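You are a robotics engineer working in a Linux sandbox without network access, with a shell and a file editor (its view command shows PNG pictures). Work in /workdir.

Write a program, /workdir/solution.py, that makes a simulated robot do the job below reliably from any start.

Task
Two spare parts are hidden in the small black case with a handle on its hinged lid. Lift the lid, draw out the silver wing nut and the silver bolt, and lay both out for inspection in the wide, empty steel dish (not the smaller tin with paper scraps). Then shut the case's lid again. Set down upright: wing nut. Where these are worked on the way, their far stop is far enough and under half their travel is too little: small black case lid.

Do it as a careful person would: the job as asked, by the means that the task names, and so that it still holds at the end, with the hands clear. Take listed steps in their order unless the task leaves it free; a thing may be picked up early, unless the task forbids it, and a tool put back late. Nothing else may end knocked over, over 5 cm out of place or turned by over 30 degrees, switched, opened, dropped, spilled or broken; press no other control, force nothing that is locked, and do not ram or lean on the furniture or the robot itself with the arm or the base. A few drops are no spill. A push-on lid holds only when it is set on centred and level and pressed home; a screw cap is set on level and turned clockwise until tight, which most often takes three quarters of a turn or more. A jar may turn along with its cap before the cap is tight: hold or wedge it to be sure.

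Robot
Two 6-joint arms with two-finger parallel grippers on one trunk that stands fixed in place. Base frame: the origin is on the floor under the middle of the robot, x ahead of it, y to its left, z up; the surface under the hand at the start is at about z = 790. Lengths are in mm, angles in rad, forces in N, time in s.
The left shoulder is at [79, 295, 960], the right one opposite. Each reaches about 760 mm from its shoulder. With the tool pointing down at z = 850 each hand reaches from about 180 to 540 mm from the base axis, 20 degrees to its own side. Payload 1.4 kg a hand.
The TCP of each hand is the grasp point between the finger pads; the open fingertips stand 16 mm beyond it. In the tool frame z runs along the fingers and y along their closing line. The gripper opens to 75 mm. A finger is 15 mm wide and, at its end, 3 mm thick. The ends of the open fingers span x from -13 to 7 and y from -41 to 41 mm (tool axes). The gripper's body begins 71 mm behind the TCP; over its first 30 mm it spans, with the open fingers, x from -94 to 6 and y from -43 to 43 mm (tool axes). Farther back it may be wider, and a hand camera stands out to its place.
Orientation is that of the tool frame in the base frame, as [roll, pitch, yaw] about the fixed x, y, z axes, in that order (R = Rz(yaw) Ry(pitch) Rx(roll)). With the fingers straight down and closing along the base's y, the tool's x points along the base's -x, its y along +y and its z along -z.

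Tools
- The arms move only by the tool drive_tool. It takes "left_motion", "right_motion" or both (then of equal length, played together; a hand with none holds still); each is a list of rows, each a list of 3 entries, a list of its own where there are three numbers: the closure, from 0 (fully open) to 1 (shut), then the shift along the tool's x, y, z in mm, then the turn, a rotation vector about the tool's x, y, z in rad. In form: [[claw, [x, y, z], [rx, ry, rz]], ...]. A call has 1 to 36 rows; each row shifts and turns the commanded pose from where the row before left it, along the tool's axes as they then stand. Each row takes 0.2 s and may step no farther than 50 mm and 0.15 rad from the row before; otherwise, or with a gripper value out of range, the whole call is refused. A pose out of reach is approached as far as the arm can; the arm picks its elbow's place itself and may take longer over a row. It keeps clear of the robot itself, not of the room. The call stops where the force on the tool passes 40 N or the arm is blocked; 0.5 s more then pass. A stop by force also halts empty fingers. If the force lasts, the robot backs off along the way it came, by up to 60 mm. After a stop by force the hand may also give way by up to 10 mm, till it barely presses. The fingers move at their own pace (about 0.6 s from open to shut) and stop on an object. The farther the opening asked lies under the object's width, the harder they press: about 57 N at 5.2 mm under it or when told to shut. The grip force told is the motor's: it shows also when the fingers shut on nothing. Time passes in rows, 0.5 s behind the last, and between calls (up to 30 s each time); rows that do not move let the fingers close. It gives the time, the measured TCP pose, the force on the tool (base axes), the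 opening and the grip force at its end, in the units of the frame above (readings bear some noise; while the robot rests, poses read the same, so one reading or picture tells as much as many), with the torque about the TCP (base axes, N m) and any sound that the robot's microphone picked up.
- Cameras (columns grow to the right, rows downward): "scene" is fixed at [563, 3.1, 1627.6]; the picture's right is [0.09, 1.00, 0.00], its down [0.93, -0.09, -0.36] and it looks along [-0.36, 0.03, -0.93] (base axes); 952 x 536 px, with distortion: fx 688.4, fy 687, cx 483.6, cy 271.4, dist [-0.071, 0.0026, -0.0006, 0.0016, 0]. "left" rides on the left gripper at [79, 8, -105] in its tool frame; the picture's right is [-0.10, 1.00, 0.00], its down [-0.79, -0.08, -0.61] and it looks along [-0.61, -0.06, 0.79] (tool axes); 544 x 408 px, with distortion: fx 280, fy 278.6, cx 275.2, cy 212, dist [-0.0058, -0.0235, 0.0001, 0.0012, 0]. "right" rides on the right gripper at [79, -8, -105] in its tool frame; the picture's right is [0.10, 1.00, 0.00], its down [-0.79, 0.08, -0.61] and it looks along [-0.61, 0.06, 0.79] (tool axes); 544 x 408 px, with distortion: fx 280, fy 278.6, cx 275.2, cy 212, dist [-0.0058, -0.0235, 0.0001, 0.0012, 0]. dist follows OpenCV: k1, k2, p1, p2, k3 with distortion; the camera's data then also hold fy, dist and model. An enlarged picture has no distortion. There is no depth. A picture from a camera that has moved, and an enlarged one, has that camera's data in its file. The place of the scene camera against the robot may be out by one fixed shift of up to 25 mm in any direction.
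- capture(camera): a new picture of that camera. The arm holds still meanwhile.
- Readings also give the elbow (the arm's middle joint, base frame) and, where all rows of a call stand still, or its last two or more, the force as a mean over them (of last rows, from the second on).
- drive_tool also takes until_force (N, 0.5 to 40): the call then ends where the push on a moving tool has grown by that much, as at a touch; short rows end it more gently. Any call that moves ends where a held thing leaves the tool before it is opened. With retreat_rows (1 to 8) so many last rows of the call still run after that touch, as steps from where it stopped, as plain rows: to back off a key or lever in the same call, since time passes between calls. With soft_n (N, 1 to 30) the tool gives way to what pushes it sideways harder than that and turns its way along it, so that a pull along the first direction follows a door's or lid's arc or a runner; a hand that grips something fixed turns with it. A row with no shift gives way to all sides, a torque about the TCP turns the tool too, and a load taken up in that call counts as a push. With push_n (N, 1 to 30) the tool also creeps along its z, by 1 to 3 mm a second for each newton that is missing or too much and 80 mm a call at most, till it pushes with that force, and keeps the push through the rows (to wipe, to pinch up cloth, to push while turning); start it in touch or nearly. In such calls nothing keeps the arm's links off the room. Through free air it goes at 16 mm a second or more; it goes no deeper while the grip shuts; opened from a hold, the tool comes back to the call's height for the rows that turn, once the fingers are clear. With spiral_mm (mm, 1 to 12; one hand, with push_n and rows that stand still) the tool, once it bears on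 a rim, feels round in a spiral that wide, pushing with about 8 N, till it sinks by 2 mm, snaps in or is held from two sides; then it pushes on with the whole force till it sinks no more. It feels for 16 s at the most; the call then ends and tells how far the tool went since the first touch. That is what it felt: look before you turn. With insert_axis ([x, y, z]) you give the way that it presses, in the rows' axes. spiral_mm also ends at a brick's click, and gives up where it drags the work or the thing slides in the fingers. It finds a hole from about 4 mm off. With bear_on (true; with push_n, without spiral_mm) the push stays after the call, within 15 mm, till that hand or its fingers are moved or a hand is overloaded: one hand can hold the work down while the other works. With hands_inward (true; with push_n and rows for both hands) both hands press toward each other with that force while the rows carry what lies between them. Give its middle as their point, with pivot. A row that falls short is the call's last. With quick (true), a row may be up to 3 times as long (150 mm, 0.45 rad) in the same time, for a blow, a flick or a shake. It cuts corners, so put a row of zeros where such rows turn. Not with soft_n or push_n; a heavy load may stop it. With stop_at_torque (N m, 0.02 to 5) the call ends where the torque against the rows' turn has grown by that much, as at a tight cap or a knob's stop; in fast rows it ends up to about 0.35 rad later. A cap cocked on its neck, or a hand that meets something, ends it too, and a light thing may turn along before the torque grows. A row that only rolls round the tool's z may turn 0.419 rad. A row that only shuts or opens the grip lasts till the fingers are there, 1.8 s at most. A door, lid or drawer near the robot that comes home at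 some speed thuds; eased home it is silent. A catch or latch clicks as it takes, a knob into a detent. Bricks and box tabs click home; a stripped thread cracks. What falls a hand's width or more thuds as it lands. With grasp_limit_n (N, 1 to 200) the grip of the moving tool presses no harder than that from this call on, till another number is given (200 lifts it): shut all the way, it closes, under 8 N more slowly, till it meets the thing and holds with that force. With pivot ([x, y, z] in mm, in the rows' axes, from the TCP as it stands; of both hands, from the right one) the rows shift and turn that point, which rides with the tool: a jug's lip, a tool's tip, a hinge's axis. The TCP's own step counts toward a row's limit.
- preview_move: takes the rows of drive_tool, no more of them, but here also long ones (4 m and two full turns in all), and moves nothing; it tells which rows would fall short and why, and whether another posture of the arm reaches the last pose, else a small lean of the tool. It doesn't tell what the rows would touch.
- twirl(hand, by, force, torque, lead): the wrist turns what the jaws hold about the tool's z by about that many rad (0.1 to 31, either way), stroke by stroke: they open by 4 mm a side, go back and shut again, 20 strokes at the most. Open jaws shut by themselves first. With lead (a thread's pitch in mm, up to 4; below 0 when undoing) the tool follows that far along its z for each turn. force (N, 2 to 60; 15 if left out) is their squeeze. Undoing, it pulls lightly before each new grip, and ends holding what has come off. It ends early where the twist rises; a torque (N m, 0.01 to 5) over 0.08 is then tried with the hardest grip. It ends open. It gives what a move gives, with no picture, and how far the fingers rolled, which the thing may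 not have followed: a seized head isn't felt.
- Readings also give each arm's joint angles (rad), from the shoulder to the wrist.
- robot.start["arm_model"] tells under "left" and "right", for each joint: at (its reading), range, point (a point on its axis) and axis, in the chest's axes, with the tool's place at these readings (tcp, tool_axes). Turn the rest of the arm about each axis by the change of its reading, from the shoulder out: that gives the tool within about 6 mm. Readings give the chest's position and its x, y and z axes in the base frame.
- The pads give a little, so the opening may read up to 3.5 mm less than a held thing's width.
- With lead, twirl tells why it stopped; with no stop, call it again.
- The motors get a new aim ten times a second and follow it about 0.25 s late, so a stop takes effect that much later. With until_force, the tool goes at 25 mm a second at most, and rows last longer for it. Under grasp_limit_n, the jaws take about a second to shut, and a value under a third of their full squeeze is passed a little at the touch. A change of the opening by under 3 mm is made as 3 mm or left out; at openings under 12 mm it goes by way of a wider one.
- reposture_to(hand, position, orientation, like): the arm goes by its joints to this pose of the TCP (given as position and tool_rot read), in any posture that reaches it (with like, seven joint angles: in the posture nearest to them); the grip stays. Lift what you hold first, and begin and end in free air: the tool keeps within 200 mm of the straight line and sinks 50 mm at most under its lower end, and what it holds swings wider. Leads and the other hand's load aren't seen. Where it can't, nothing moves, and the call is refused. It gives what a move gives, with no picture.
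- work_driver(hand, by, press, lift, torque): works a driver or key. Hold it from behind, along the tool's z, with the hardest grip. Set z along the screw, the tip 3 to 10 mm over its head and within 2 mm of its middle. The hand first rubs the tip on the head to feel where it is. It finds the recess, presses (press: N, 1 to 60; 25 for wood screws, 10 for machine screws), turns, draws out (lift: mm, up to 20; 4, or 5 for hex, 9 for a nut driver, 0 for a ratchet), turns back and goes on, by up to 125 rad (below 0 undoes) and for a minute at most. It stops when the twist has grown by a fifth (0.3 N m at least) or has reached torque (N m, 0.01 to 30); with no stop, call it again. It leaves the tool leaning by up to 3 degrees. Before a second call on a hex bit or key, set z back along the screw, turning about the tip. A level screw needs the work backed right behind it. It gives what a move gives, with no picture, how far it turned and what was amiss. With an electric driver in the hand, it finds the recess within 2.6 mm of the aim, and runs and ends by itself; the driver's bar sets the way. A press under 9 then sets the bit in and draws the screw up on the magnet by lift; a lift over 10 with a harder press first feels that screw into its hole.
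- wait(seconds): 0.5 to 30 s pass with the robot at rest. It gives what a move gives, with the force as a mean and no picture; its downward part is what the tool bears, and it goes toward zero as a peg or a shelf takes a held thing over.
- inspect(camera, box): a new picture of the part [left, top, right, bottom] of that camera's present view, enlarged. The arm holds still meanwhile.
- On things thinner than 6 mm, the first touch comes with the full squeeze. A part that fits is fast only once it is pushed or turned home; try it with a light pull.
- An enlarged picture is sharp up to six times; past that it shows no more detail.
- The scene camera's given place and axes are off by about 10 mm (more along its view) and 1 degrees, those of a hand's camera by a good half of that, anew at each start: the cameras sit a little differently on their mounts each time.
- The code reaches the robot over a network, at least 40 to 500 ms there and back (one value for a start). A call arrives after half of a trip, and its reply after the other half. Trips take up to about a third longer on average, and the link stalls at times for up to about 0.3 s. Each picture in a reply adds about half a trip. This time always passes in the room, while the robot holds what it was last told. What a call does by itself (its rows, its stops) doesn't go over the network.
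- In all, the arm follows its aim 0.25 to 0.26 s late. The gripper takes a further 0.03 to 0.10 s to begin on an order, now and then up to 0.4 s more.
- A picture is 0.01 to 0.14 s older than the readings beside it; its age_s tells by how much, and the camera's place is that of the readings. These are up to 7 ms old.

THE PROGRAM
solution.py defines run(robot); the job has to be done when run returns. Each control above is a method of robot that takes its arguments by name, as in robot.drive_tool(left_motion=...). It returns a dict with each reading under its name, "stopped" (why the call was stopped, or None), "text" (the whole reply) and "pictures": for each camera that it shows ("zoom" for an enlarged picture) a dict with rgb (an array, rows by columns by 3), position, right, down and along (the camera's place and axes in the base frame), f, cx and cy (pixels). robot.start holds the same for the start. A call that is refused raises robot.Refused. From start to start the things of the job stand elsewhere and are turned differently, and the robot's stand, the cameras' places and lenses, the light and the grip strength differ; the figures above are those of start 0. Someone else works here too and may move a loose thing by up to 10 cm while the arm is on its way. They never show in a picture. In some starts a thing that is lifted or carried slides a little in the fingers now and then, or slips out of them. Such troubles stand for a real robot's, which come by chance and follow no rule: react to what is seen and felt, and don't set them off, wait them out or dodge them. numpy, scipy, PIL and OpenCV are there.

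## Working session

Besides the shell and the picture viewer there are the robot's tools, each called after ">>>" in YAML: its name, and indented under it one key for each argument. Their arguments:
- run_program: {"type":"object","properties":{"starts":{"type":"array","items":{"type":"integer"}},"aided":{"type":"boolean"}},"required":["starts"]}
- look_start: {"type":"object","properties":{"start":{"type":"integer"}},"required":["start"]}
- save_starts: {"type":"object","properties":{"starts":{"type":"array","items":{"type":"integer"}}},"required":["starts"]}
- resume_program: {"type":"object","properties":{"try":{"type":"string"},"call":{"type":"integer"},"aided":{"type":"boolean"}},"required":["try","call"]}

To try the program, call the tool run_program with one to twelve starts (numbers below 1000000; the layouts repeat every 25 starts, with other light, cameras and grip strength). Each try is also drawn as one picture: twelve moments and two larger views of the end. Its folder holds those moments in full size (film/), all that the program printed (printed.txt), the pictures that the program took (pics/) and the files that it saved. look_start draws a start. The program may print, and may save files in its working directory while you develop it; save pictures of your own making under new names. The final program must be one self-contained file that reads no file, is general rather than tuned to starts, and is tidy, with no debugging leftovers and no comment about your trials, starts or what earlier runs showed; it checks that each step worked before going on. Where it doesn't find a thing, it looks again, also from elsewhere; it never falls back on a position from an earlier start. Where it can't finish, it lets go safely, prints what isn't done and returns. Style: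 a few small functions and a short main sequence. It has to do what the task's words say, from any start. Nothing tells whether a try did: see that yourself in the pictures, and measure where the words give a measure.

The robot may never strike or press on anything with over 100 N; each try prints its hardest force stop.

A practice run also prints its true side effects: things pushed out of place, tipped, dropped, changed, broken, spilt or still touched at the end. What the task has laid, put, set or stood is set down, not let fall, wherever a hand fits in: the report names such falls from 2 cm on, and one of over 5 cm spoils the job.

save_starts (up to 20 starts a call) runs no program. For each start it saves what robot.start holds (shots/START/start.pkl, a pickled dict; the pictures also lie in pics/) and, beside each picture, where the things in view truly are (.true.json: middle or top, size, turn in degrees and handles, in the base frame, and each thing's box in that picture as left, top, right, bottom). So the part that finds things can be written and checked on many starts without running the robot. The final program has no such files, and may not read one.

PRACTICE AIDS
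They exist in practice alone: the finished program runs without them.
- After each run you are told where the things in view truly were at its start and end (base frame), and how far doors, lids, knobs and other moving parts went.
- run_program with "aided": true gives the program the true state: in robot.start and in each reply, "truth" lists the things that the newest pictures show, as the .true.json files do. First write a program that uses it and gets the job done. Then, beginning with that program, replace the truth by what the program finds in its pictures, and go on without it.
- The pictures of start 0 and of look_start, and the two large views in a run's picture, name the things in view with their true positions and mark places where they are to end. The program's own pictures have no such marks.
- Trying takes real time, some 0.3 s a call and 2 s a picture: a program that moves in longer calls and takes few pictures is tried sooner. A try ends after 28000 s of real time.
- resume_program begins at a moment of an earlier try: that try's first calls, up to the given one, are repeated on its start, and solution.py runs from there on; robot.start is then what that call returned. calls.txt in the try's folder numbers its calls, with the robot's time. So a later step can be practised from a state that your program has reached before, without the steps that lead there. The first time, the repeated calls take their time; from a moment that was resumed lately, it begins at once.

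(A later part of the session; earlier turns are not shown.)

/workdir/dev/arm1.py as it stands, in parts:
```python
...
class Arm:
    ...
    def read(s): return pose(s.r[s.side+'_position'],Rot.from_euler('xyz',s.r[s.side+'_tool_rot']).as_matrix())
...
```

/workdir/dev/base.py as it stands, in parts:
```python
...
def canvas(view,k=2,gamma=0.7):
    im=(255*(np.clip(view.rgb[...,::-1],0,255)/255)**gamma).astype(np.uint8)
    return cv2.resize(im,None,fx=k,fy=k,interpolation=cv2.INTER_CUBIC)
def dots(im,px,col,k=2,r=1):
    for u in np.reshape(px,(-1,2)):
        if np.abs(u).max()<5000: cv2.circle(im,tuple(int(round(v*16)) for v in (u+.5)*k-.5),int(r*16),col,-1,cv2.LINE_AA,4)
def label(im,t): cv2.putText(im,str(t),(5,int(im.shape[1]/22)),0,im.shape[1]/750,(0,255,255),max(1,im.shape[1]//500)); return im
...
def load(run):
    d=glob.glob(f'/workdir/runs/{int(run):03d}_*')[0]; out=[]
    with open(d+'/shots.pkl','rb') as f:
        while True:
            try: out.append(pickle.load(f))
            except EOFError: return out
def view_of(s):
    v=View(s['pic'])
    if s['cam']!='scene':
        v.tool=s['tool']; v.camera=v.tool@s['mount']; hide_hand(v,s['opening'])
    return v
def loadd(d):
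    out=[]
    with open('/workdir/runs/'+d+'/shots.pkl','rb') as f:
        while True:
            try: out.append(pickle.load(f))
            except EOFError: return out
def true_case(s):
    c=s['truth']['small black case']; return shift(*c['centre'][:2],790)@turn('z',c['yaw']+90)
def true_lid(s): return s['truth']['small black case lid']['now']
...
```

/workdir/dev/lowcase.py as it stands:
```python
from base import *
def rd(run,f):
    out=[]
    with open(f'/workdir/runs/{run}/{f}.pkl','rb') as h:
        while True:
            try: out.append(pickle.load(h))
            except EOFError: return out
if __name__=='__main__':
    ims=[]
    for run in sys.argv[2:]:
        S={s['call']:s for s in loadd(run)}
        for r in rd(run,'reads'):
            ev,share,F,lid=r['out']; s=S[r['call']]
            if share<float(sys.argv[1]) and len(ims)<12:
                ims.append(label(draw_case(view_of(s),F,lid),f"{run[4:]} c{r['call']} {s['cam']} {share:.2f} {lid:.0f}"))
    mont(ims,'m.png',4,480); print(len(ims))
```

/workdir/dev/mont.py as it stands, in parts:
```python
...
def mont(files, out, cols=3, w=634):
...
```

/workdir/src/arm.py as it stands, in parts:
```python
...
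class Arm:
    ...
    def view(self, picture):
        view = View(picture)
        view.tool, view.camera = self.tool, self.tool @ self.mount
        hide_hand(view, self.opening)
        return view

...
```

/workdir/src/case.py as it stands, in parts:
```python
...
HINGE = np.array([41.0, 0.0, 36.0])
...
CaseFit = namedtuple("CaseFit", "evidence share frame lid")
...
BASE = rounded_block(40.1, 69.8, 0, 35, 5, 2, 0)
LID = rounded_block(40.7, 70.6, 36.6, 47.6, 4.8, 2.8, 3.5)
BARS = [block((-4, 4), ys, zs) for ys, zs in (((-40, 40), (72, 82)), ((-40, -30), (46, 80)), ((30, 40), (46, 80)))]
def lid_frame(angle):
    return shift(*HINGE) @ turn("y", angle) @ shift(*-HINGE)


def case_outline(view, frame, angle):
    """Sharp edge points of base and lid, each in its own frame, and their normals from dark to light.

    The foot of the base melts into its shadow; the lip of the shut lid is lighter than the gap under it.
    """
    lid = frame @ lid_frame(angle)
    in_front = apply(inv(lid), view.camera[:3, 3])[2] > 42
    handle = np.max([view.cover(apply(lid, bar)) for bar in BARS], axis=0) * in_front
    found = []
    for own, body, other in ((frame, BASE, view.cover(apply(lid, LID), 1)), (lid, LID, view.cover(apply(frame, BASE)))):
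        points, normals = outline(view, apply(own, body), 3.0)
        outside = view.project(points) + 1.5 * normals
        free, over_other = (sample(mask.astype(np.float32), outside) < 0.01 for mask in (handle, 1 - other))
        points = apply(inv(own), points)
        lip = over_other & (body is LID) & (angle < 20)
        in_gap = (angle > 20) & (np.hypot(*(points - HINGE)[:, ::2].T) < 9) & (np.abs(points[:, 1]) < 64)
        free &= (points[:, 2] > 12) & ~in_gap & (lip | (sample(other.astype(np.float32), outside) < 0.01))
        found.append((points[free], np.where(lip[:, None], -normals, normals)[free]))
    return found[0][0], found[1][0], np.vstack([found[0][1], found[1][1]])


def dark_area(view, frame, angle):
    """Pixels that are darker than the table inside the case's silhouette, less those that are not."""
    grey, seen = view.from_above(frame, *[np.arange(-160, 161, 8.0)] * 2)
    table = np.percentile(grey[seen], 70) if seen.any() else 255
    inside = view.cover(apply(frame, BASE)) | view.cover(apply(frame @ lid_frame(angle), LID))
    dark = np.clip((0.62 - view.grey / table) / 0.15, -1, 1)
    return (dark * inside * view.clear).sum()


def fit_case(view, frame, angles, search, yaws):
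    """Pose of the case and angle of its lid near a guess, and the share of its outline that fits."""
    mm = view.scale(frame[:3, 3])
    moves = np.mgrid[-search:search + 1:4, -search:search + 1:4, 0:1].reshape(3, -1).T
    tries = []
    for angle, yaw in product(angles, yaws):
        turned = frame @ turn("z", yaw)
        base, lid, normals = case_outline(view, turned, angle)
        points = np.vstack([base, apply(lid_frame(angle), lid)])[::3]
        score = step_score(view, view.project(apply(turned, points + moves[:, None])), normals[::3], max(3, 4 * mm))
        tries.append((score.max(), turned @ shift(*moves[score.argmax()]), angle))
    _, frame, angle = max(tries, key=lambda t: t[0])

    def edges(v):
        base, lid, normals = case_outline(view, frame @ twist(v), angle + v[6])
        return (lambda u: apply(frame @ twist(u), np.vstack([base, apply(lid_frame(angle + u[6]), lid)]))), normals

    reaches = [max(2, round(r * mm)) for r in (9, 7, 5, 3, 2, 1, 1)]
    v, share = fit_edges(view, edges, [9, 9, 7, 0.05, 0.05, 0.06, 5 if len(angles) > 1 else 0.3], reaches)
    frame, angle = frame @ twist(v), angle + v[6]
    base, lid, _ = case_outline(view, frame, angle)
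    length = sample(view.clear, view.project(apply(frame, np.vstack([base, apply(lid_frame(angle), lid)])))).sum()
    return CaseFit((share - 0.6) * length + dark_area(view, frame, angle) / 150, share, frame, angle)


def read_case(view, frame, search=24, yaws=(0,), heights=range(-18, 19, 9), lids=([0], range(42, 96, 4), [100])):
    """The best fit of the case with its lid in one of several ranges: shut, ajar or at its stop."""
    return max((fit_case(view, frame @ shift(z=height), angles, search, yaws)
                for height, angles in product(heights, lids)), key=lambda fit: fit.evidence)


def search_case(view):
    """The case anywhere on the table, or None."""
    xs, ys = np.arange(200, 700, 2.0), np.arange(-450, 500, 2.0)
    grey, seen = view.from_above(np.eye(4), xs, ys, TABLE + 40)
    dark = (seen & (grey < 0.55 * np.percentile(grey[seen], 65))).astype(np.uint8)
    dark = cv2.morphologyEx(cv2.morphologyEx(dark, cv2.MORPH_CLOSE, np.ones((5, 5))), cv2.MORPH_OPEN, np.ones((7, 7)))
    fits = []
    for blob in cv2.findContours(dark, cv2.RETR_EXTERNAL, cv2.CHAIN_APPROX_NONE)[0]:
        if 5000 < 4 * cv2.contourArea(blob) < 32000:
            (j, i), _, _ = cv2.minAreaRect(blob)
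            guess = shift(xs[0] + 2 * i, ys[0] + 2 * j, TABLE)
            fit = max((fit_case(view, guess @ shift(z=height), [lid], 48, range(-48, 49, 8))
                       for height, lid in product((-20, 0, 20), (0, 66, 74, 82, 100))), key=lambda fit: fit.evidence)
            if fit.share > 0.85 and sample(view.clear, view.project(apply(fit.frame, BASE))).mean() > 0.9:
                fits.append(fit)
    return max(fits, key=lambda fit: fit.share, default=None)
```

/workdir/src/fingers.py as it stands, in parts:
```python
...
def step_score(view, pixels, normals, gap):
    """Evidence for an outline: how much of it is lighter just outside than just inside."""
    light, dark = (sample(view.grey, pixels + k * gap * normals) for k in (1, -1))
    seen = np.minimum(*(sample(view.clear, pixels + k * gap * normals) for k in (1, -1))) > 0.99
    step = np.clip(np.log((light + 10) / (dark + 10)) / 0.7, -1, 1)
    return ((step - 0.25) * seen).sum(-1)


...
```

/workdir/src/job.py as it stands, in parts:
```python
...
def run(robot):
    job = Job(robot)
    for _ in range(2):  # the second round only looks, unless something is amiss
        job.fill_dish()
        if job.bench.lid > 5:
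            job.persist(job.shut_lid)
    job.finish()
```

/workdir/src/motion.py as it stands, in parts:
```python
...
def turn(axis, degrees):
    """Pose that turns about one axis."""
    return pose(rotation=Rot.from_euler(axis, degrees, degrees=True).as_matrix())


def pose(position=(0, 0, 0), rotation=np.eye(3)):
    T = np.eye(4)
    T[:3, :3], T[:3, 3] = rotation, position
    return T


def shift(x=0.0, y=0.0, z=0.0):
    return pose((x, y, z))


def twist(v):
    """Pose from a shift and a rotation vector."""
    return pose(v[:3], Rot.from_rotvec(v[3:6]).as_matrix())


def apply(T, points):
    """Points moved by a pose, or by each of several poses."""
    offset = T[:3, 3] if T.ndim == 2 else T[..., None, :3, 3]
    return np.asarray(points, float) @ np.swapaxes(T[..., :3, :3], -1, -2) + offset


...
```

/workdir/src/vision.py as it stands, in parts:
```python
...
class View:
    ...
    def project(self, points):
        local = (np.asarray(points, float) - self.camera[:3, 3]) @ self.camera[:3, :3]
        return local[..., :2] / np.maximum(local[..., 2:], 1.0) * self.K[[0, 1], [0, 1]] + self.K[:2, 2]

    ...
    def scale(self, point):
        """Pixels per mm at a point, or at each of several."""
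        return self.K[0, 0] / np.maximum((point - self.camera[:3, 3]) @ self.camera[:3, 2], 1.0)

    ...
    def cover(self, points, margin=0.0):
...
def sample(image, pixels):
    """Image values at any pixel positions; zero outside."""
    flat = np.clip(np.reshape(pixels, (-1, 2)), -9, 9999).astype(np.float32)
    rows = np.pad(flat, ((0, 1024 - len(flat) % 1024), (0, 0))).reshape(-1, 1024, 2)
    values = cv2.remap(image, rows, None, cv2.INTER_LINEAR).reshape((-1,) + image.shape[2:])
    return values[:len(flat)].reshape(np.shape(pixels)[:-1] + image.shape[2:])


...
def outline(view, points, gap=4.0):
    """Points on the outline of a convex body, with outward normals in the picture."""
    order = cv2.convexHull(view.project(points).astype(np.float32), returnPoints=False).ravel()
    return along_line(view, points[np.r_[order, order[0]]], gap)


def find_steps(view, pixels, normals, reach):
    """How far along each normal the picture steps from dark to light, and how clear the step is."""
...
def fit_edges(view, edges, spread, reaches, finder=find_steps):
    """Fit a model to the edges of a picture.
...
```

View /workdir/dev/m.png

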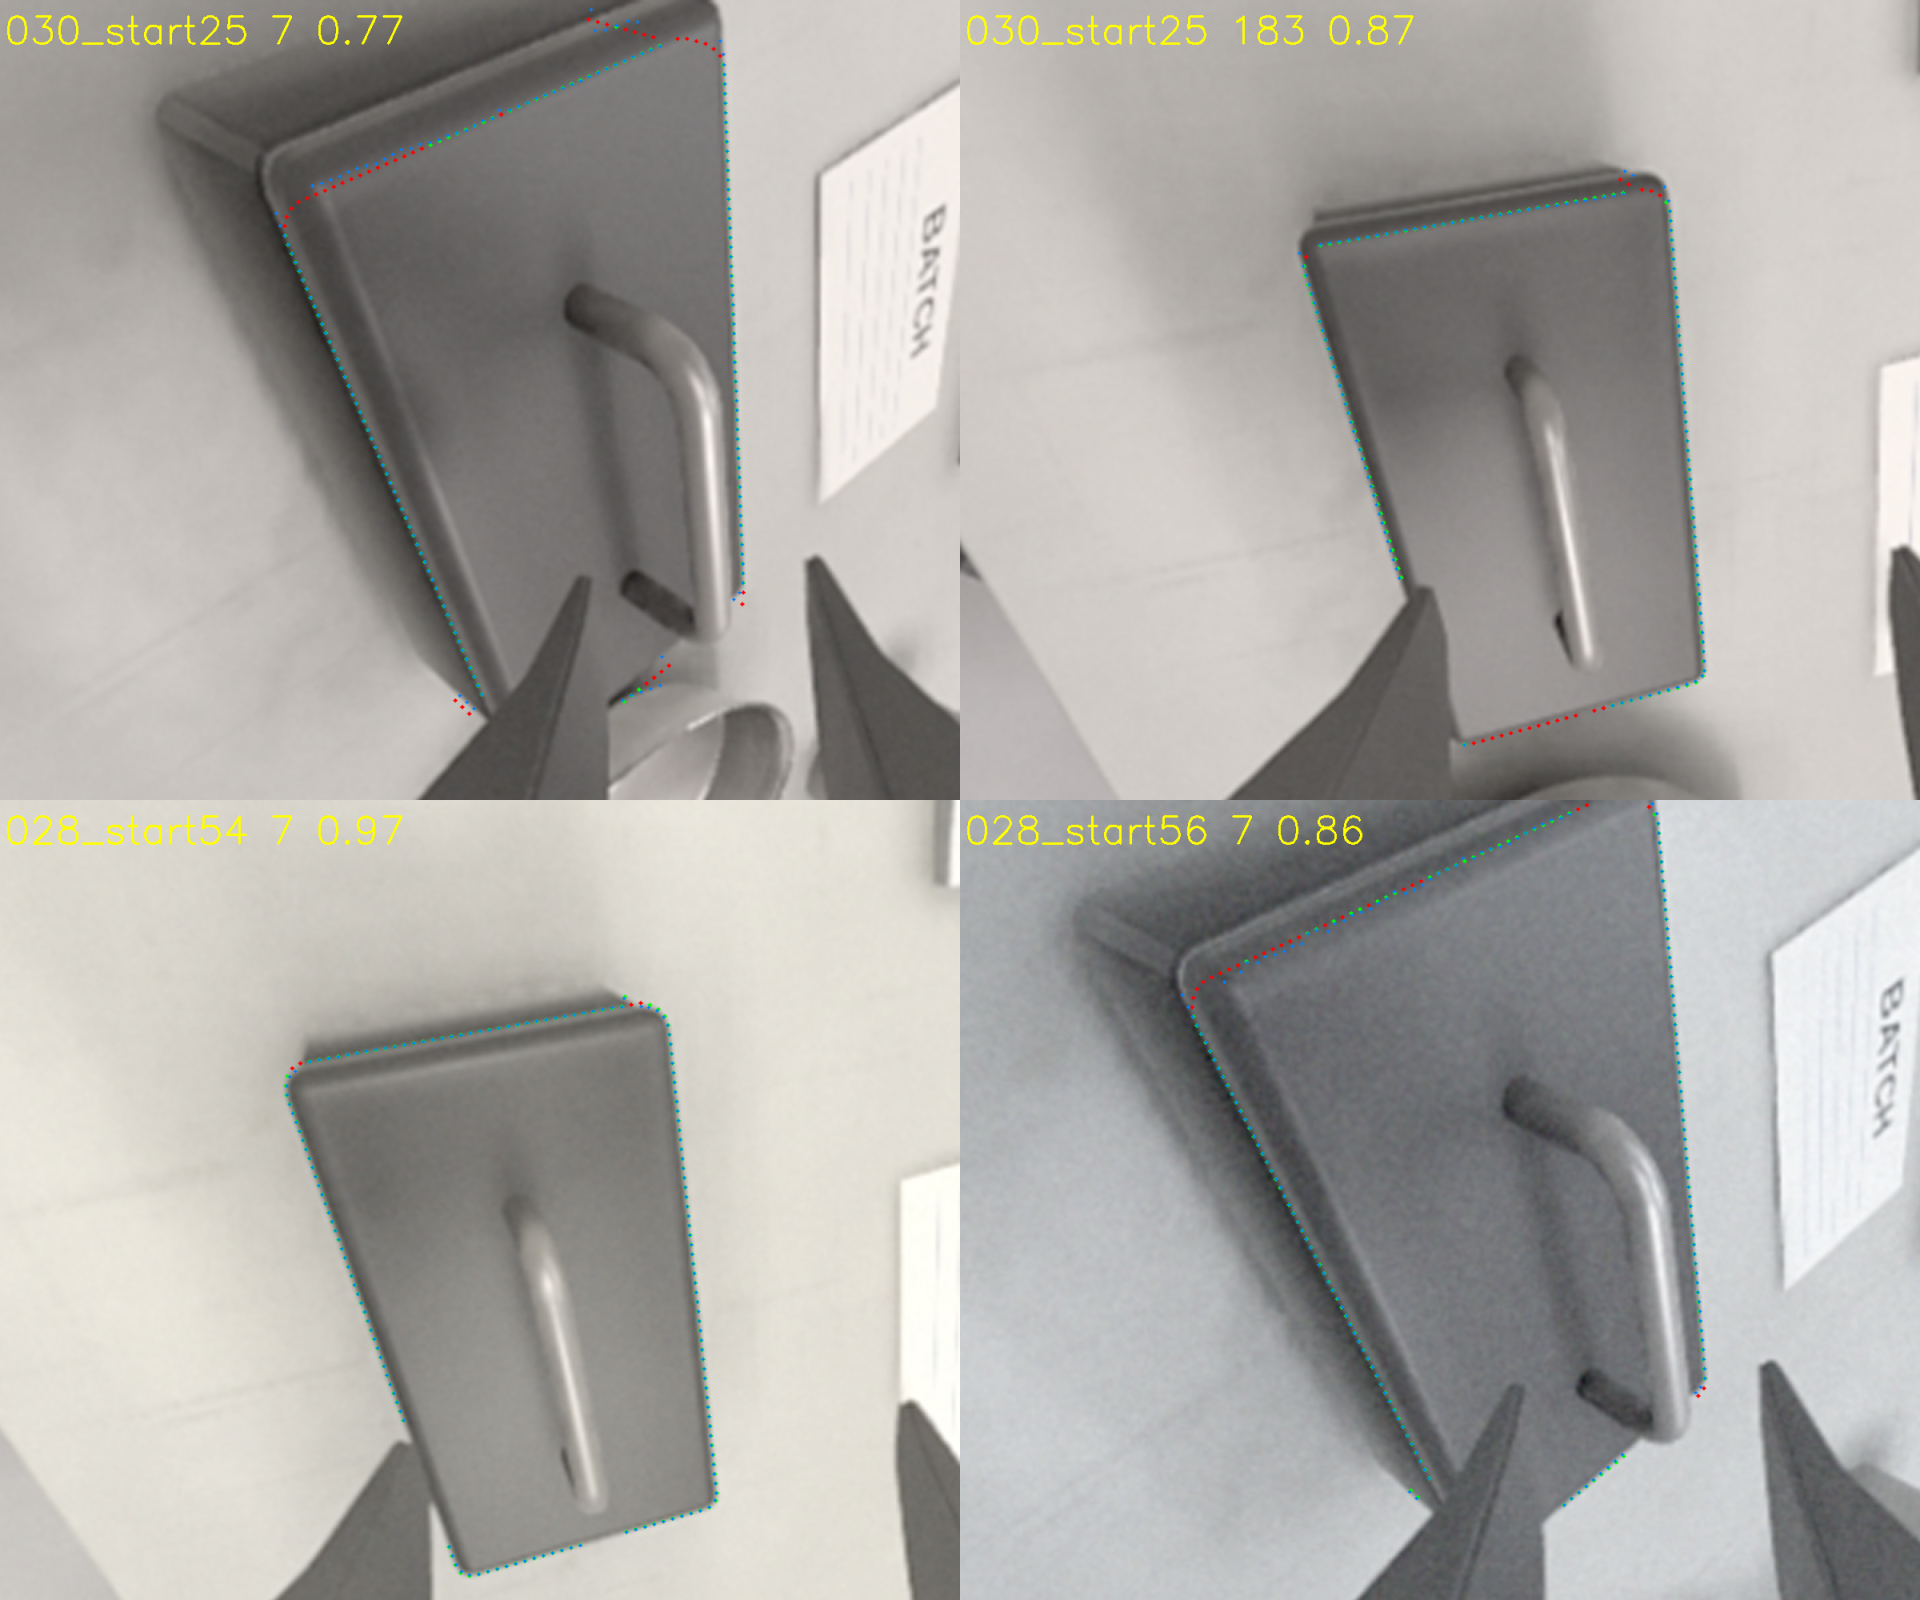

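```bash
cd /workdir && python3 - <<'EOF'
p='src/case.py'; s=open(p).read()
old=s[s.index('def case_outline'):s.index('def dark_area')]
new='''def case_outline(view, frame, angle, lowest=12):
    """Edge points of base and lid, each in its own frame, and their normals from dark to light in the picture.

    The foot of the base melts into its shadow; the front lip of the shut lid is lighter than the gap under it.
    """
    lid = frame @ lid_frame(angle)
    in_front = apply(inv(lid), view.camera[:3, 3])[2] > 42
    handle = np.max([view.cover(apply(lid, bar)) for bar in BARS], axis=0) * in_front
    found = []
    for own, body, other in ((frame, BASE, view.cover(apply(lid, LID), 1)), (lid, LID, view.cover(apply(frame, BASE)))):
        points, normals = outline(view, apply(own, body), 3.0)
        free = sample((handle | other).astype(np.float32), view.project(points) + 1.5 * normals) < 0.01
        points = apply(inv(own), points)
        lip = ~free & (body is LID and angle < 20) & (points[:, 0] < -38) & (np.abs(points[:, 1]) < 64)
        in_gap = (angle > 20) & (np.hypot(*(points - HINGE)[:, ::2].T) < 9) & (np.abs(points[:, 1]) < 64)
        sharp = lip | free & (points[:, 2] > lowest) & ~in_gap
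        found.append((points[sharp], np.where(lip[:, None], -normals, normals)[sharp]))
    return found[0][0], found[1][0], np.vstack([found[0][1], found[1][1]])


'''
s=s.replace(old,new).replace("base, lid, normals = case_outline(view, turned, angle)","base, lid, normals = case_outline(view, turned, angle, lowest=-1)")
open(p,'w').write(s)
EOF
cd dev && cat > evalcase.py <<'EOF'
# evalcase.py name [old] : re-read all recorded case views with the present (or old) code
from lowcase import *
import glob
from multiprocessing import Pool
if len(sys.argv)>2: exec(open(sys.argv[2]).read())
def one(run):
    S={s['call']:s for s in loadd(run)}; out=[]
    for r in rd(run,'reads'):
        s=S[r['call']]; k=dict(r['k']); k.pop('tilt',0)
        if list(k.get('heights',[]))!=[0]: k.pop('heights',0)
        if run[:3]=='028': k.pop('heights',0)
        v=view_of(s); f=read_case(v,r['frame'],**k)
        raw=shift(*(v.given@inv(v.given)@pose(s['pic']['position']))[:3,3]-(s['tool']@shift(79,8 if s['cam']=='left' else -8,-105))[:3,3])@f.frame
        out.append(dict(run=run,call=r['call'],tag=s['tag'].split()[0],cam=s['cam'],fit=tuple(f),frame=r['frame'],k=k,err=(raw-true_case(s))[:3,3],lid=true_lid(s)))
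    return out
if __name__=='__main__':
    runs=[r.split('/')[-2] for r in sorted(glob.glob('/workdir/runs/*/reads.pkl'))]
    with Pool(2) as p: R=sum(p.map(one,runs,1),[])
    pickle.dump(R,open(f'ev_{sys.argv[1]}.pkl','wb')); print(len(R))
EOF
export OMP_NUM_THREADS=1 OPENBLAS_NUM_THREADS=1; time python3 evalcase.py old ../src_old6/case.py; time python3 evalcase.py new
```

```text
399
399
real	2m7.376s
user	4m0.178s
sys	0m0.563s

real	2m13.746s
user	4m11.711s
sys	0m0.453s
```

```bash
cd /workdir/dev && cat > cmpcase.py <<'EOF'
from lowcase import *
A,B=[pickle.load(open(f'ev_{n}.pkl','rb')) for n in sys.argv[1:3]]
for R in (A,B):
    # error relative to the run's median view_case error
    for run in set(r['run'] for r in R):
        m=np.median([r['err'] for r in R if r['run']==run and r['tag']=='view_case'],axis=0)
        for r in R:
            if r['run']==run: r['d']=r['err']-m
    for r in R: r['kind']=r['tag']+(' 2' if r['k'].get('lids')==[[0]] else ' 3' if r['tag'].startswith('raise') and r['k'].get('lids') else '')
for kind in sorted(set(r['kind'] for r in A)):
    for R in (A,B):
        X=[r for r in R if r['kind']==kind and r['cam']=='left' and r['run']!='028_start33']
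        if not X: continue
        d=np.array([r['d'] for r in X]); sh=np.array([r['fit'][1] for r in X])
        print('%-20s n %3d median %s sd %s  share min %.2f p10 %.2f'%(kind,len(X),np.median(d,0),d.std(0),sh.min(),np.percentile(sh,10)))
for a,b in zip(A,B):
    if np.linalg.norm(b['d'])>13 or b['fit'][1]<.8 or abs(b['fit'][3]-b['lid'])>6: print(a['run'],a['call'],a['kind'],'%.2f %.0f'%(a['fit'][1],a['fit'][3]),a['d'].round(),'-> %.2f %.0f'%(b['fit'][1],b['fit'][3]),b['d'].round(),'lid',b['lid'])
EOF
python3 cmpcase.py old new
```

```text
pick                 n  26 median [ 0.31  1.64 -0.71] sd [2.36 8.53 1.95]  share min 0.76 p10 0.82
pick                 n  26 median [ 0.2   1.68 -0.77] sd [2.36 8.55 1.92]  share min 0.76 p10 0.83
raise_by_handle      n  38 median [-3.95  1.56  7.57] sd [4.79 3.59 4.77]  share min 0.78 p10 0.86
raise_by_handle      n  38 median [-2.82  0.33  6.78] sd [4.5  2.91 4.99]  share min 0.89 p10 0.94
raise_by_handle 2    n  30 median [-2.2   1.47  5.49] sd [5.07 4.12 4.06]  share min 0.63 p10 0.92
raise_by_handle 2    n  30 median [-1.47  0.98  4.19] sd [4.66 3.75 4.66]  share min 0.20 p10 0.56
raise_by_handle 3    n  29 median [2.64 2.03 0.05] sd [1.99 5.37 2.64]  share min 0.44 p10 0.87
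raise_by_handle 3    n  29 median [ 2.58  1.11 -0.18] sd [1.94 4.09 2.03]  share min 0.77 p10 0.88
swing_by_edge        n  35 median [3.22 1.14 0.4 ] sd [2.01 3.68 3.63]  share min 0.85 p10 0.87
swing_by_edge        n  35 median [2.83 1.05 0.32] sd [1.98 2.93 2.62]  share min 0.85 p10 0.87
view_case            n 196 median [0. 0. 0.] sd [0.75 0.84 1.46]  share min 0.68 p10 0.91
view_case            n 196 median [0. 0. 0.] sd [0.76 0.88 1.  ]  share min 0.82 p10 0.91
028_start33 15 raise_by_handle 3 0.93 38 [10. -4. -5.] -> 0.93 38 [10. -4. -5.] lid 47.6
028_start33 20 swing_by_edge 0.92 75 [10. 11. 12.] -> 0.92 75 [10. 11. 12.] lid 80.0
028_start33 277 swing_by_edge 0.96 71 [-3.  9. 10.] -> 0.96 71 [-3.  9. 10.] lid 73.2
028_start33 369 view_case 0.13 43 [142. 276.   0.] -> 0.25 36 [ 88. 319.  -4.] lid 93.4
028_start38 10 raise_by_handle 2 0.95 0 [-8.  4.  5.] -> 0.79 0 [-7.  3.  4.] lid -0.0
028_start50 10 raise_by_handle 2 0.95 -0 [-2.  3.  5.] -> 0.61 0 [ 1. -0.  2.] lid -0.0
028_start54 12 raise_by_handle 2 0.99 -0 [-0.  1.  3.] -> 0.71 -0 [-1.  2.  4.] lid -0.0
028_start54 69 pick 0.97 100 [-9. 13.  2.] -> 0.97 100 [-9. 13.  2.] lid 100.0
028_start54 106 pick 0.95 100 [-8. 12.  2.] -> 0.95 100 [-8. 12.  2.] lid 100.0
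028_start56 13 raise_by_handle 3 0.86 44 [ 0. -4. -2.] -> 0.86 42 [-0. -5. -1.] lid 49.7
028_start57 7 raise_by_handle 1.00 -0 [-11.   1.  16.] -> 0.99 -0 [-11.   2.  16.] lid -0.0
028_start57 10 raise_by_handle 2 0.99 -0 [-12.   4.  13.] -> 0.53 -0 [-14.   6.  15.] lid -0.0
028_start57 30 pick 0.86 100 [-10.  12. -18.] -> 0.86 100 [-10.  12. -18.] lid 100.0
028_start57 37 pick 0.85 100 [-13.  14. -17.] -> 0.85 100 [-13.  14. -16.] lid 100.0
028_start57 74 pick 0.93 100 [-12.  14. -16.] -> 0.93 100 [-13.  14. -16.] lid 100.0
028_start57 91 pick 0.88 100 [-13.  16. -18.] -> 0.88 100 [-13.  16. -18.] lid 100.0
028_start57 101 pick 0.91 100 [-14.  16. -19.] -> 0.91 100 [-14.  16. -19.] lid 100.0
028_start58 10 raise_by_handle 2 0.97 -0 [3. 1. 3.] -> 0.74 -0 [3. 1. 3.] lid -0.0
028_start7 9 raise_by_handle 0.99 -0 [-11.   3.  15.] -> 1.00 -0 [-11.   3.  15.] lid -0.0
028_start7 16 raise_by_handle 0.99 -0 [-10.   2.  14.] -> 0.99 -0 [-11.   3.  15.] lid -0.0
028_start7 23 raise_by_handle 1.00 -0 [-9.  2. 13.] -> 0.99 -0 [-10.   3.  15.] lid -0.0
028_start7 30 raise_by_handle 0.99 -0 [-10.   2.  14.] -> 0.98 -0 [-11.   3.  15.] lid -0.0
028_start7 37 raise_by_handle 1.00 -0 [-10.   2.  14.] -> 0.99 -0 [-11.   3.  15.] lid -0.0
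028_start7 41 raise_by_handle 0.98 -0 [-11.   3.  15.] -> 1.00 0 [-11.   3.  15.] lid -0.0
028_start7 44 raise_by_handle 2 0.98 -0 [-11.   7.  12.] -> 0.98 -0 [-11.   7.  12.] lid -0.0
028_start7 64 pick 0.98 100 [-10.  15. -20.] -> 0.98 100 [-11.  15. -19.] lid 100.0
028_start7 71 pick 0.95 100 [-10.  15. -19.] -> 0.95 100 [-10.  15. -19.] lid 100.0
028_start7 142 pick 0.90 100 [-11.  13. -18.] -> 0.90 100 [-11.  13. -18.] lid 100.0
029_start33 339 raise_by_handle 3 0.44 41 [-1. 12.  9.] -> 0.82 51 [ 0. -1. -3.] lid 21.6
029_start61 12 raise_by_handle 2 0.99 -0 [ 8. -2. -1.] -> 0.72 -0 [ 7. -1.  0.] lid -0.0
029_start61 36 pick 0.85 101 [ -2. -22.  -8.] -> 0.84 101 [ -2. -22.  -8.] lid 100.0
029_start61 238 pick 0.91 100 [  1. -24.  -8.] -> 0.91 100 [  1. -24.  -8.] lid 100.0
030_start0 12 raise_by_handle 2 0.96 -0 [-2. -1.  4.] -> 0.61 0 [ 1. -6.  1.] lid -0.0
030_start0 15 raise_by_handle 3 0.96 41 [ 4. -4. -2.] -> 0.96 41 [ 4. -4. -2.] lid 49.0
030_start0 20 swing_by_edge 0.94 75 [ 4. 12. 13.] -> 0.94 75 [ 4. 12. 13.] lid 78.9
030_start0 85 pick 0.76 101 [1. 4. 2.] -> 0.76 101 [1. 4. 2.] lid 100.0
030_start0 161 raise_by_handle 0.97 -0 [-4.  1.  7.] -> 0.97 0 [-9.  8. 10.] lid -0.0
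030_start0 216 raise_by_handle 2 0.92 -0 [-1. -4.  5.] -> 0.48 0 [ 2. -6.  2.] lid -0.0
030_start0 219 raise_by_handle 3 0.83 42 [  4. -10.  -0.] -> 0.91 37 [ 5.  3. -3.] lid 44.9
030_start0 242 raise_by_handle 2 0.97 0 [1. 1. 3.] -> 0.63 -0 [-1.  3.  5.] lid -0.0
030_start0 245 raise_by_handle 3 0.92 56 [ 3. -5.  6.] -> 0.92 56 [ 3. -5.  6.] lid 48.6
030_start25 40 pick 0.85 100 [ -0. -28.  -0.] -> 0.85 100 [ -0. -28.  -1.] lid 100.0
030_start25 54 pick 0.85 101 [  0. -29.  -1.] -> 0.85 101 [  0. -29.  -1.] lid 100.0
030_start25 194 raise_by_handle 2 0.63 0 [-19.   8.  18.] -> 0.20 0 [-9.  5. 20.] lid -0.0
030_start25 208 raise_by_handle 2 0.97 -0 [-2.  1.  6.] -> 0.57 0 [-0. -2.  3.] lid -0.0
030_start25 211 raise_by_handle 3 0.93 42 [3. 6. 0.] -> 0.77 51 [-0.  5.  6.] lid 43.0
030_start3 144 raise_by_handle 2 0.97 0 [-2.  1.  5.] -> 0.66 -0 [ 1. -1.  2.] lid -0.0
030_start3 222 raise_by_handle 2 0.97 0 [-3. -1.  6.] -> 0.78 0 [-3. -8.  6.] lid -0.0
030_start3 248 raise_by_handle 2 0.99 -0 [-4.  2.  8.] -> 0.62 -0 [-3.  0.  7.] lid -0.0
030_start3 251 raise_by_handle 3 0.94 44 [ 3.  4. -1.] -> 0.91 40 [ 3.  1. -1.] lid 47.0
```

```bash
cd /workdir/dev && export OMP_NUM_THREADS=1 OPENBLAS_NUM_THREADS=1 && cat > lip.py <<'EOF'
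from lowcase import *
ims=[]; R=pickle.load(open(f'ev_{sys.argv[1]}.pkl','rb'))
for run,c in eval(sys.argv[2]):
    S={s['call']:s for s in loadd(run)}
    r=[r for r in R if r['call']==c and r['run']==run][0]; v=view_of(S[c]); f=CaseFit(*r['fit'])
    k=2; im=canvas(v,k,0.55); b,l,n=case_outline(v,f.frame,f.lid); px=v.project(apply(f.frame,np.vstack([b,apply(lid_frame(f.lid),l)])))
    ok=sample(v.clear,px)>.99; off,w=find_steps(v,px,n,2)
    good=(np.abs(off)<1)&(w>0)
    dots(im,px[ok&good],(0,255,0),k,2); dots(im,px[ok&~good],(0,0,255),k,2)
    ims.append(label(im[:640,50:950].copy(),f"{run} {c} {f.share:.2f}"))
mont(ims,'m.png',3,640)
EOF
python3 lip.py new "[('028_start50',10),('028_start57',10),('030_start3',248),('029_start61',36),('029_start61',238),('030_start0',85)]"
```

```text
(no output)
```

View /workdir/dev/m.png

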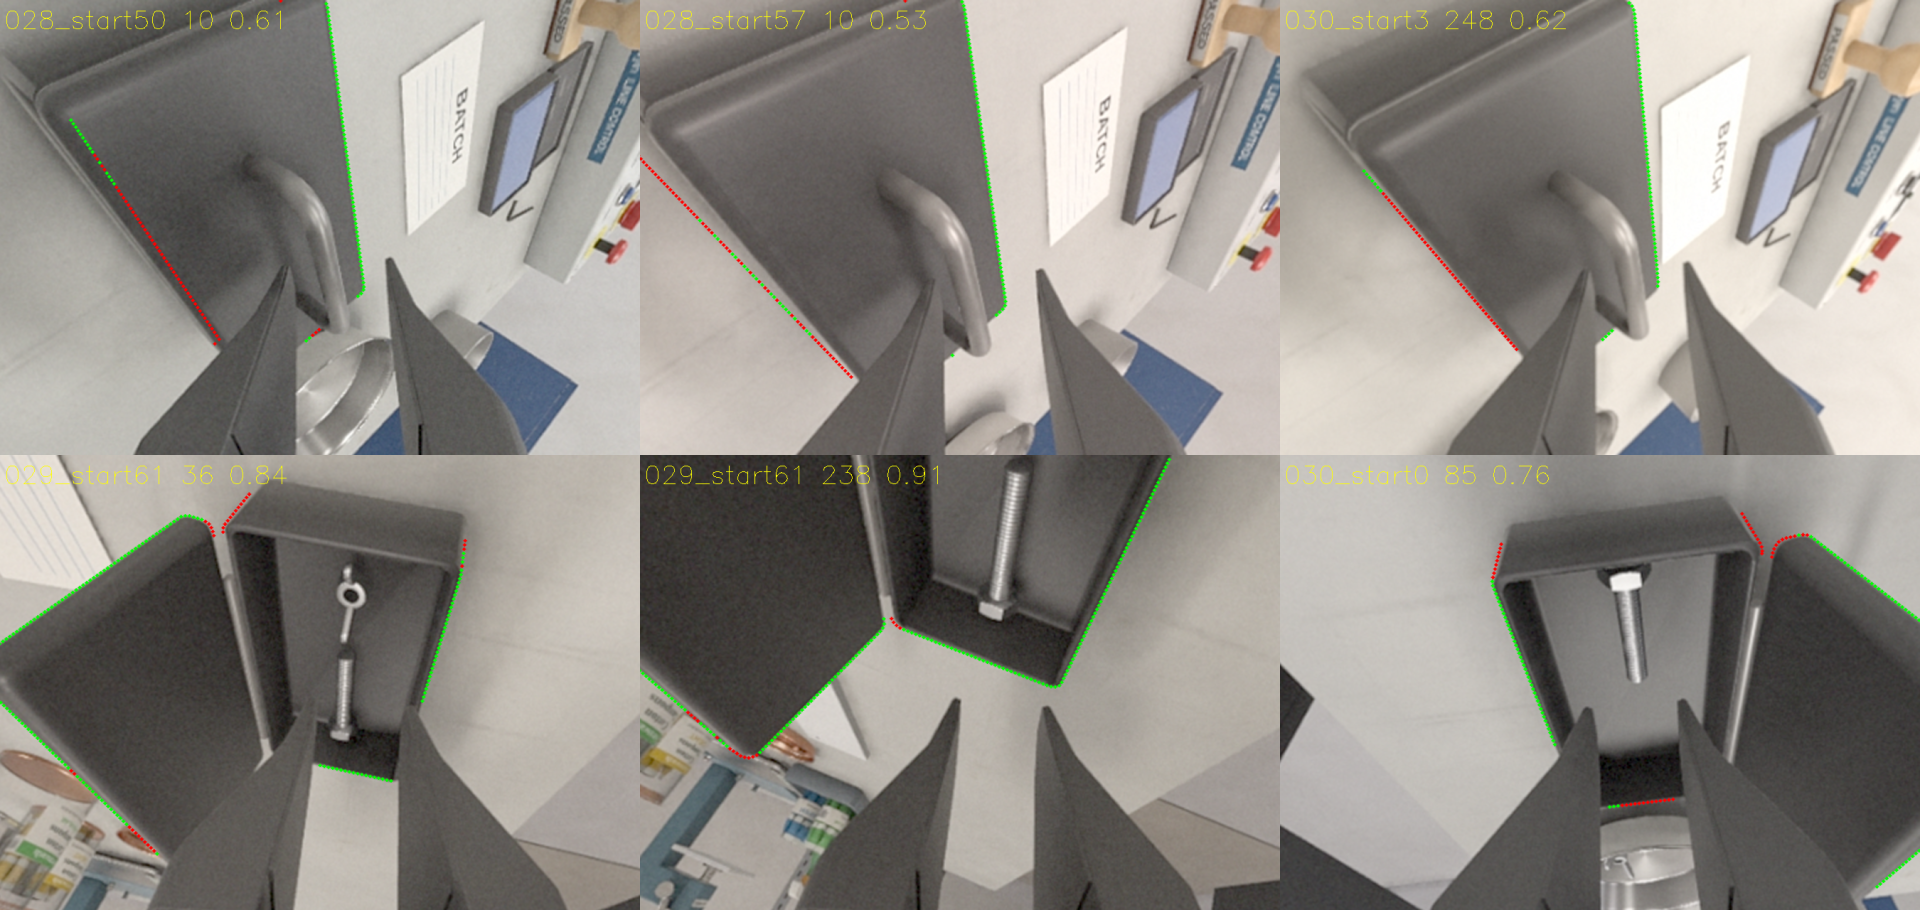

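```bash
cd /workdir && python3 - <<'EOF'
p='src/case.py'; s=open(p).read()
s=s.replace('''    in_front = apply(inv(lid), view.camera[:3, 3])[2] > 42
    handle = np.max([view.cover(apply(lid, bar)) for bar in BARS], axis=0) * in_front
''','''    eye = apply(inv(lid), view.camera[:3, 3])
    handle = np.max([view.cover(apply(lid, bar)) for bar in BARS], axis=0) * (eye[2] > 42)
    front_seen = angle < 20 and eye[0] + 41 < -0.25 * (eye[2] - 36)
''').replace("lip = ~free & (body is LID and angle < 20)","lip = ~free & (body is LID and front_seen)")
old=s[s.index('def fit_case'):s.index('def search_case')]
new='''def rough_fits(view, frame, angles, yaws, search):
    """The two best separate matches of the case on the level plane of a guess, each a pose and a lid angle."""
    gap = max(3, 4 * view.scale(frame[:3, 3]))
    moves = np.mgrid[-search:search + 1:4, -search:search + 1:4, 0:1].reshape(3, -1).T
    ways, scores = list(product(angles, yaws)), []
    for angle, yaw in ways:
        base, lid, normals = case_outline(view, frame @ turn("z", yaw), angle, lowest=-1)
        points = apply(turn("z", yaw), np.vstack([base, apply(lid_frame(angle), lid)]))[::3]
        scores.append(step_score(view, view.project(apply(frame, points + moves[:, None])), normals[::3], gap))
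    scores = np.array(scores)
    for _ in range(2):
        way, move = np.unravel_index(scores.argmax(), scores.shape)
        scores[:, np.linalg.norm(moves - moves[move], axis=1) < 15] = -np.inf
        yield frame @ shift(*moves[move]) @ turn("z", ways[way][1]), ways[way][0]


def fit_case(view, frame, angle):
    """Pose of the case and angle of its lid very near a guess, and the share of its edges that fit."""
    def edges(v):
        base, lid, normals = case_outline(view, frame @ twist(v), angle + v[6])
        return (lambda u: apply(frame @ twist(u), np.vstack([base, apply(lid_frame(angle + u[6]), lid)]))), normals

    reaches = [max(2, round(r * view.scale(frame[:3, 3]))) for r in (9, 7, 5, 3, 2, 1, 1)]
    v, share = fit_edges(view, edges, [9, 9, 7, 0.05, 0.05, 0.06, 5 if 20 < angle < 97 else 0.3], reaches)
    length = sample(view.clear, view.project(edges(v)[0](v))).sum()
    frame, angle = frame @ twist(v), angle + v[6]
    return CaseFit((share - 0.6) * length + dark_area(view, frame, angle) / 150, share, frame, angle)


def read_case(view, frame, search=24, yaws=(0,), heights=range(-18, 19, 9), lids=([0], range(42, 96, 4), [100])):
    """The best fit of the case with its lid in one of several ranges: shut, ajar or at its stop."""
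    fits = (fit_case(view, *rough) for height, angles in product(heights, lids)
            for rough in rough_fits(view, frame @ shift(z=height), angles, yaws, search))
    return max(fits, key=lambda fit: fit.evidence)


'''
s=s.replace(old,new)
old=s[s.index("            fit = max((fit_case(view, guess"):s.index("            if fit.share > 0.85")]
s=s.replace(old,"            fit = read_case(view, guess, 48, range(-48, 49, 8), (-20, 0, 20), ([0], [66, 74, 82], [100]))\n")
open(p,'w').write(s)
EOF
cd dev; export OMP_NUM_THREADS=1 OPENBLAS_NUM_THREADS=1; python3 - <<'EOF'
import sys; sys.argv=['x']
from lowcase import *
R=pickle.load(open('ev_old.pkl','rb')); cache={}
out={}
for r in R:
    if r['tag'].startswith(('raise','view')) and r['fit'][3]<20:
        if r['run'] not in cache: cache={r['run']:{s['call']:s for s in loadd(r['run'])}}
        s=cache[r['run']][r['call']]; e=apply(inv(r['fit'][2]),(s['tool']@s['mount'])[:3,3])
        out.setdefault(r['tag']+str(r['k'].get('lids')),[]).append((e[0]+41)/(e[2]-36))
for k,v in out.items(): print(k,np.percentile(v,[0,10,50,90,100]))
EOF
time python3 evalcase.py new && python3 cmpcase.py old new
```

```text
view_caseNone [-0.07  0.02  0.07  0.13  0.21]
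raise_by_handleNone [-0.51 -0.46 -0.28 -0.2  -0.18]
raise_by_handle[[0]] [-0.3  -0.19 -0.1  -0.03  0.05]
399
pick                 n  26 median [ 0.31  1.64 -0.71] sd [2.36 8.53 1.95]  share min 0.76 p10 0.82
pick                 n  26 median [ 0.82  1.87 -1.05] sd [2.35 3.43 1.7 ]  share min 0.76 p10 0.88
raise_by_handle      n  38 median [-3.95  1.56  7.57] sd [4.79 3.59 4.77]  share min 0.78 p10 0.86
raise_by_handle      n  38 median [-3.29  0.56  6.72] sd [4.48 3.17 4.86]  share min 0.89 p10 0.94
raise_by_handle 2    n  30 median [-2.2   1.47  5.49] sd [5.07 4.12 4.06]  share min 0.63 p10 0.92
raise_by_handle 2    n  30 median [-2.45  2.31  5.52] sd [4.05 4.86 4.02]  share min 0.61 p10 0.93
raise_by_handle 3    n  29 median [2.64 2.03 0.05] sd [1.99 5.37 2.64]  share min 0.44 p10 0.87
raise_by_handle 3    n  29 median [2.58 2.47 0.07] sd [2.07 4.88 1.58]  share min 0.80 p10 0.91
swing_by_edge        n  35 median [3.22 1.14 0.4 ] sd [2.01 3.68 3.63]  share min 0.85 p10 0.87
swing_by_edge        n  35 median [3.14 1.26 0.41] sd [2.   3.68 3.63]  share min 0.85 p10 0.87
view_case            n 196 median [0. 0. 0.] sd [0.75 0.84 1.46]  share min 0.68 p10 0.91
view_case            n 196 median [0. 0. 0.] sd [0.75 0.83 0.98]  share min 0.85 p10 0.91
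028_start33 12 raise_by_handle 2 1.00 -0 [5. 4. 2.] -> 1.00 0 [ 1. 13.  7.] lid -0.0
028_start33 20 swing_by_edge 0.92 75 [10. 11. 12.] -> 0.92 75 [10. 11. 12.] lid 80.0
028_start33 277 swing_by_edge 0.96 71 [-3.  9. 10.] -> 0.96 71 [-3.  9. 10.] lid 73.2
028_start33 369 view_case 0.13 43 [142. 276.   0.] -> 0.27 0 [ 91. 184.   9.] lid 93.4
028_start53 12 raise_by_handle 2 1.00 -0 [-7. 14. 12.] -> 1.00 -0 [-9. 17. 14.] lid -0.0
028_start54 69 pick 0.97 100 [-9. 13.  2.] -> 0.97 100 [-9. 13.  2.] lid 100.0
028_start54 106 pick 0.95 100 [-8. 12.  2.] -> 0.96 100 [-8. 12.  3.] lid 100.0
028_start57 7 raise_by_handle 1.00 -0 [-11.   1.  16.] -> 1.00 -0 [-11.   1.  16.] lid -0.0
028_start57 10 raise_by_handle 2 0.99 -0 [-12.   4.  13.] -> 0.99 -0 [-12.   4.  13.] lid -0.0
028_start57 30 pick 0.86 100 [-10.  12. -18.] -> 0.86 100 [-10.  12. -18.] lid 100.0
028_start57 37 pick 0.85 100 [-13.  14. -17.] -> 0.85 100 [-13.  14. -16.] lid 100.0
028_start57 74 pick 0.93 100 [-12.  14. -16.] -> 0.93 100 [-13.  14. -16.] lid 100.0
028_start57 91 pick 0.88 100 [-13.  16. -18.] -> 0.88 100 [-13.  16. -18.] lid 100.0
028_start57 101 pick 0.91 100 [-14.  16. -19.] -> 0.91 100 [-14.  16. -19.] lid 100.0
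028_start7 9 raise_by_handle 0.99 -0 [-11.   3.  15.] -> 0.96 0 [-16.  13.  19.] lid -0.0
028_start7 16 raise_by_handle 0.99 -0 [-10.   2.  14.] -> 0.97 -0 [-10.   2.  14.] lid -0.0
028_start7 23 raise_by_handle 1.00 -0 [-9.  2. 13.] -> 0.99 -0 [-9.  2. 13.] lid -0.0
028_start7 30 raise_by_handle 0.99 -0 [-10.   2.  14.] -> 0.97 -0 [-10.   2.  13.] lid -0.0
028_start7 37 raise_by_handle 1.00 -0 [-10.   2.  14.] -> 1.00 -0 [-10.   2.  14.] lid -0.0
028_start7 41 raise_by_handle 0.98 -0 [-11.   3.  15.] -> 1.00 0 [-10.   2.  14.] lid -0.0
028_start7 44 raise_by_handle 2 0.98 -0 [-11.   7.  12.] -> 0.97 -0 [-11.   6.  12.] lid -0.0
028_start7 64 pick 0.98 100 [-10.  15. -20.] -> 0.98 100 [-11.  15. -20.] lid 100.0
028_start7 71 pick 0.95 100 [-10.  15. -19.] -> 0.95 100 [-10.  15. -19.] lid 100.0
028_start7 142 pick 0.90 100 [-11.  13. -18.] -> 0.90 100 [-11.  13. -18.] lid 100.0
029_start33 12 raise_by_handle 2 1.00 -0 [0. 7. 5.] -> 1.00 0 [-3. 15. 10.] lid -0.0
029_start33 339 raise_by_handle 3 0.44 41 [-1. 12.  9.] -> 0.81 47 [ 0. -8. -2.] lid 21.6
029_start33 372 raise_by_handle 2 0.82 -0 [1. 4. 4.] -> 0.74 0 [-1. 13.  9.] lid -0.0
029_start61 36 pick 0.85 101 [ -2. -22.  -8.] -> 0.84 101 [ -2. -22.  -8.] lid 100.0
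029_start61 238 pick 0.91 100 [  1. -24.  -8.] -> 0.91 100 [  1. -24.  -8.] lid 100.0
030_start0 15 raise_by_handle 3 0.96 41 [ 4. -4. -2.] -> 0.96 41 [ 4. -4. -2.] lid 49.0
030_start0 20 swing_by_edge 0.94 75 [ 4. 12. 13.] -> 0.94 75 [ 4. 12. 13.] lid 78.9
030_start0 85 pick 0.76 101 [1. 4. 2.] -> 0.76 101 [1. 4. 2.] lid 100.0
030_start0 152 raise_by_handle 0.79 -0 [-13.   8.  15.] -> 0.89 0 [-7.  8. 10.] lid -0.0
030_start0 161 raise_by_handle 0.97 -0 [-4.  1.  7.] -> 0.97 0 [-9.  8. 10.] lid -0.0
030_start0 164 raise_by_handle 2 0.96 0 [-3. -4.  7.] -> 0.94 0 [-6.  9.  8.] lid -0.0
030_start0 219 raise_by_handle 3 0.83 42 [  4. -10.  -0.] -> 0.91 37 [ 5.  2. -3.] lid 44.9
030_start0 245 raise_by_handle 3 0.92 56 [ 3. -5.  6.] -> 0.97 38 [ 7.  2. -4.] lid 48.6
030_start25 25 swing_by_edge 0.86 73 [ 5. 15. 16.] -> 0.87 73 [ 4. 15. 16.] lid 77.0
030_start25 194 raise_by_handle 2 0.63 0 [-19.   8.  18.] -> 0.61 -0 [-1.  9. 16.] lid -0.0
030_start25 211 raise_by_handle 3 0.93 42 [3. 6. 0.] -> 0.80 51 [-1. 17.  5.] lid 43.0
030_start3 251 raise_by_handle 3 0.94 44 [ 3.  4. -1.] -> 0.91 41 [ 3.  1. -1.] lid 47.0
real	2m43.423s
user	5m6.801s
sys	0m0.307s
```

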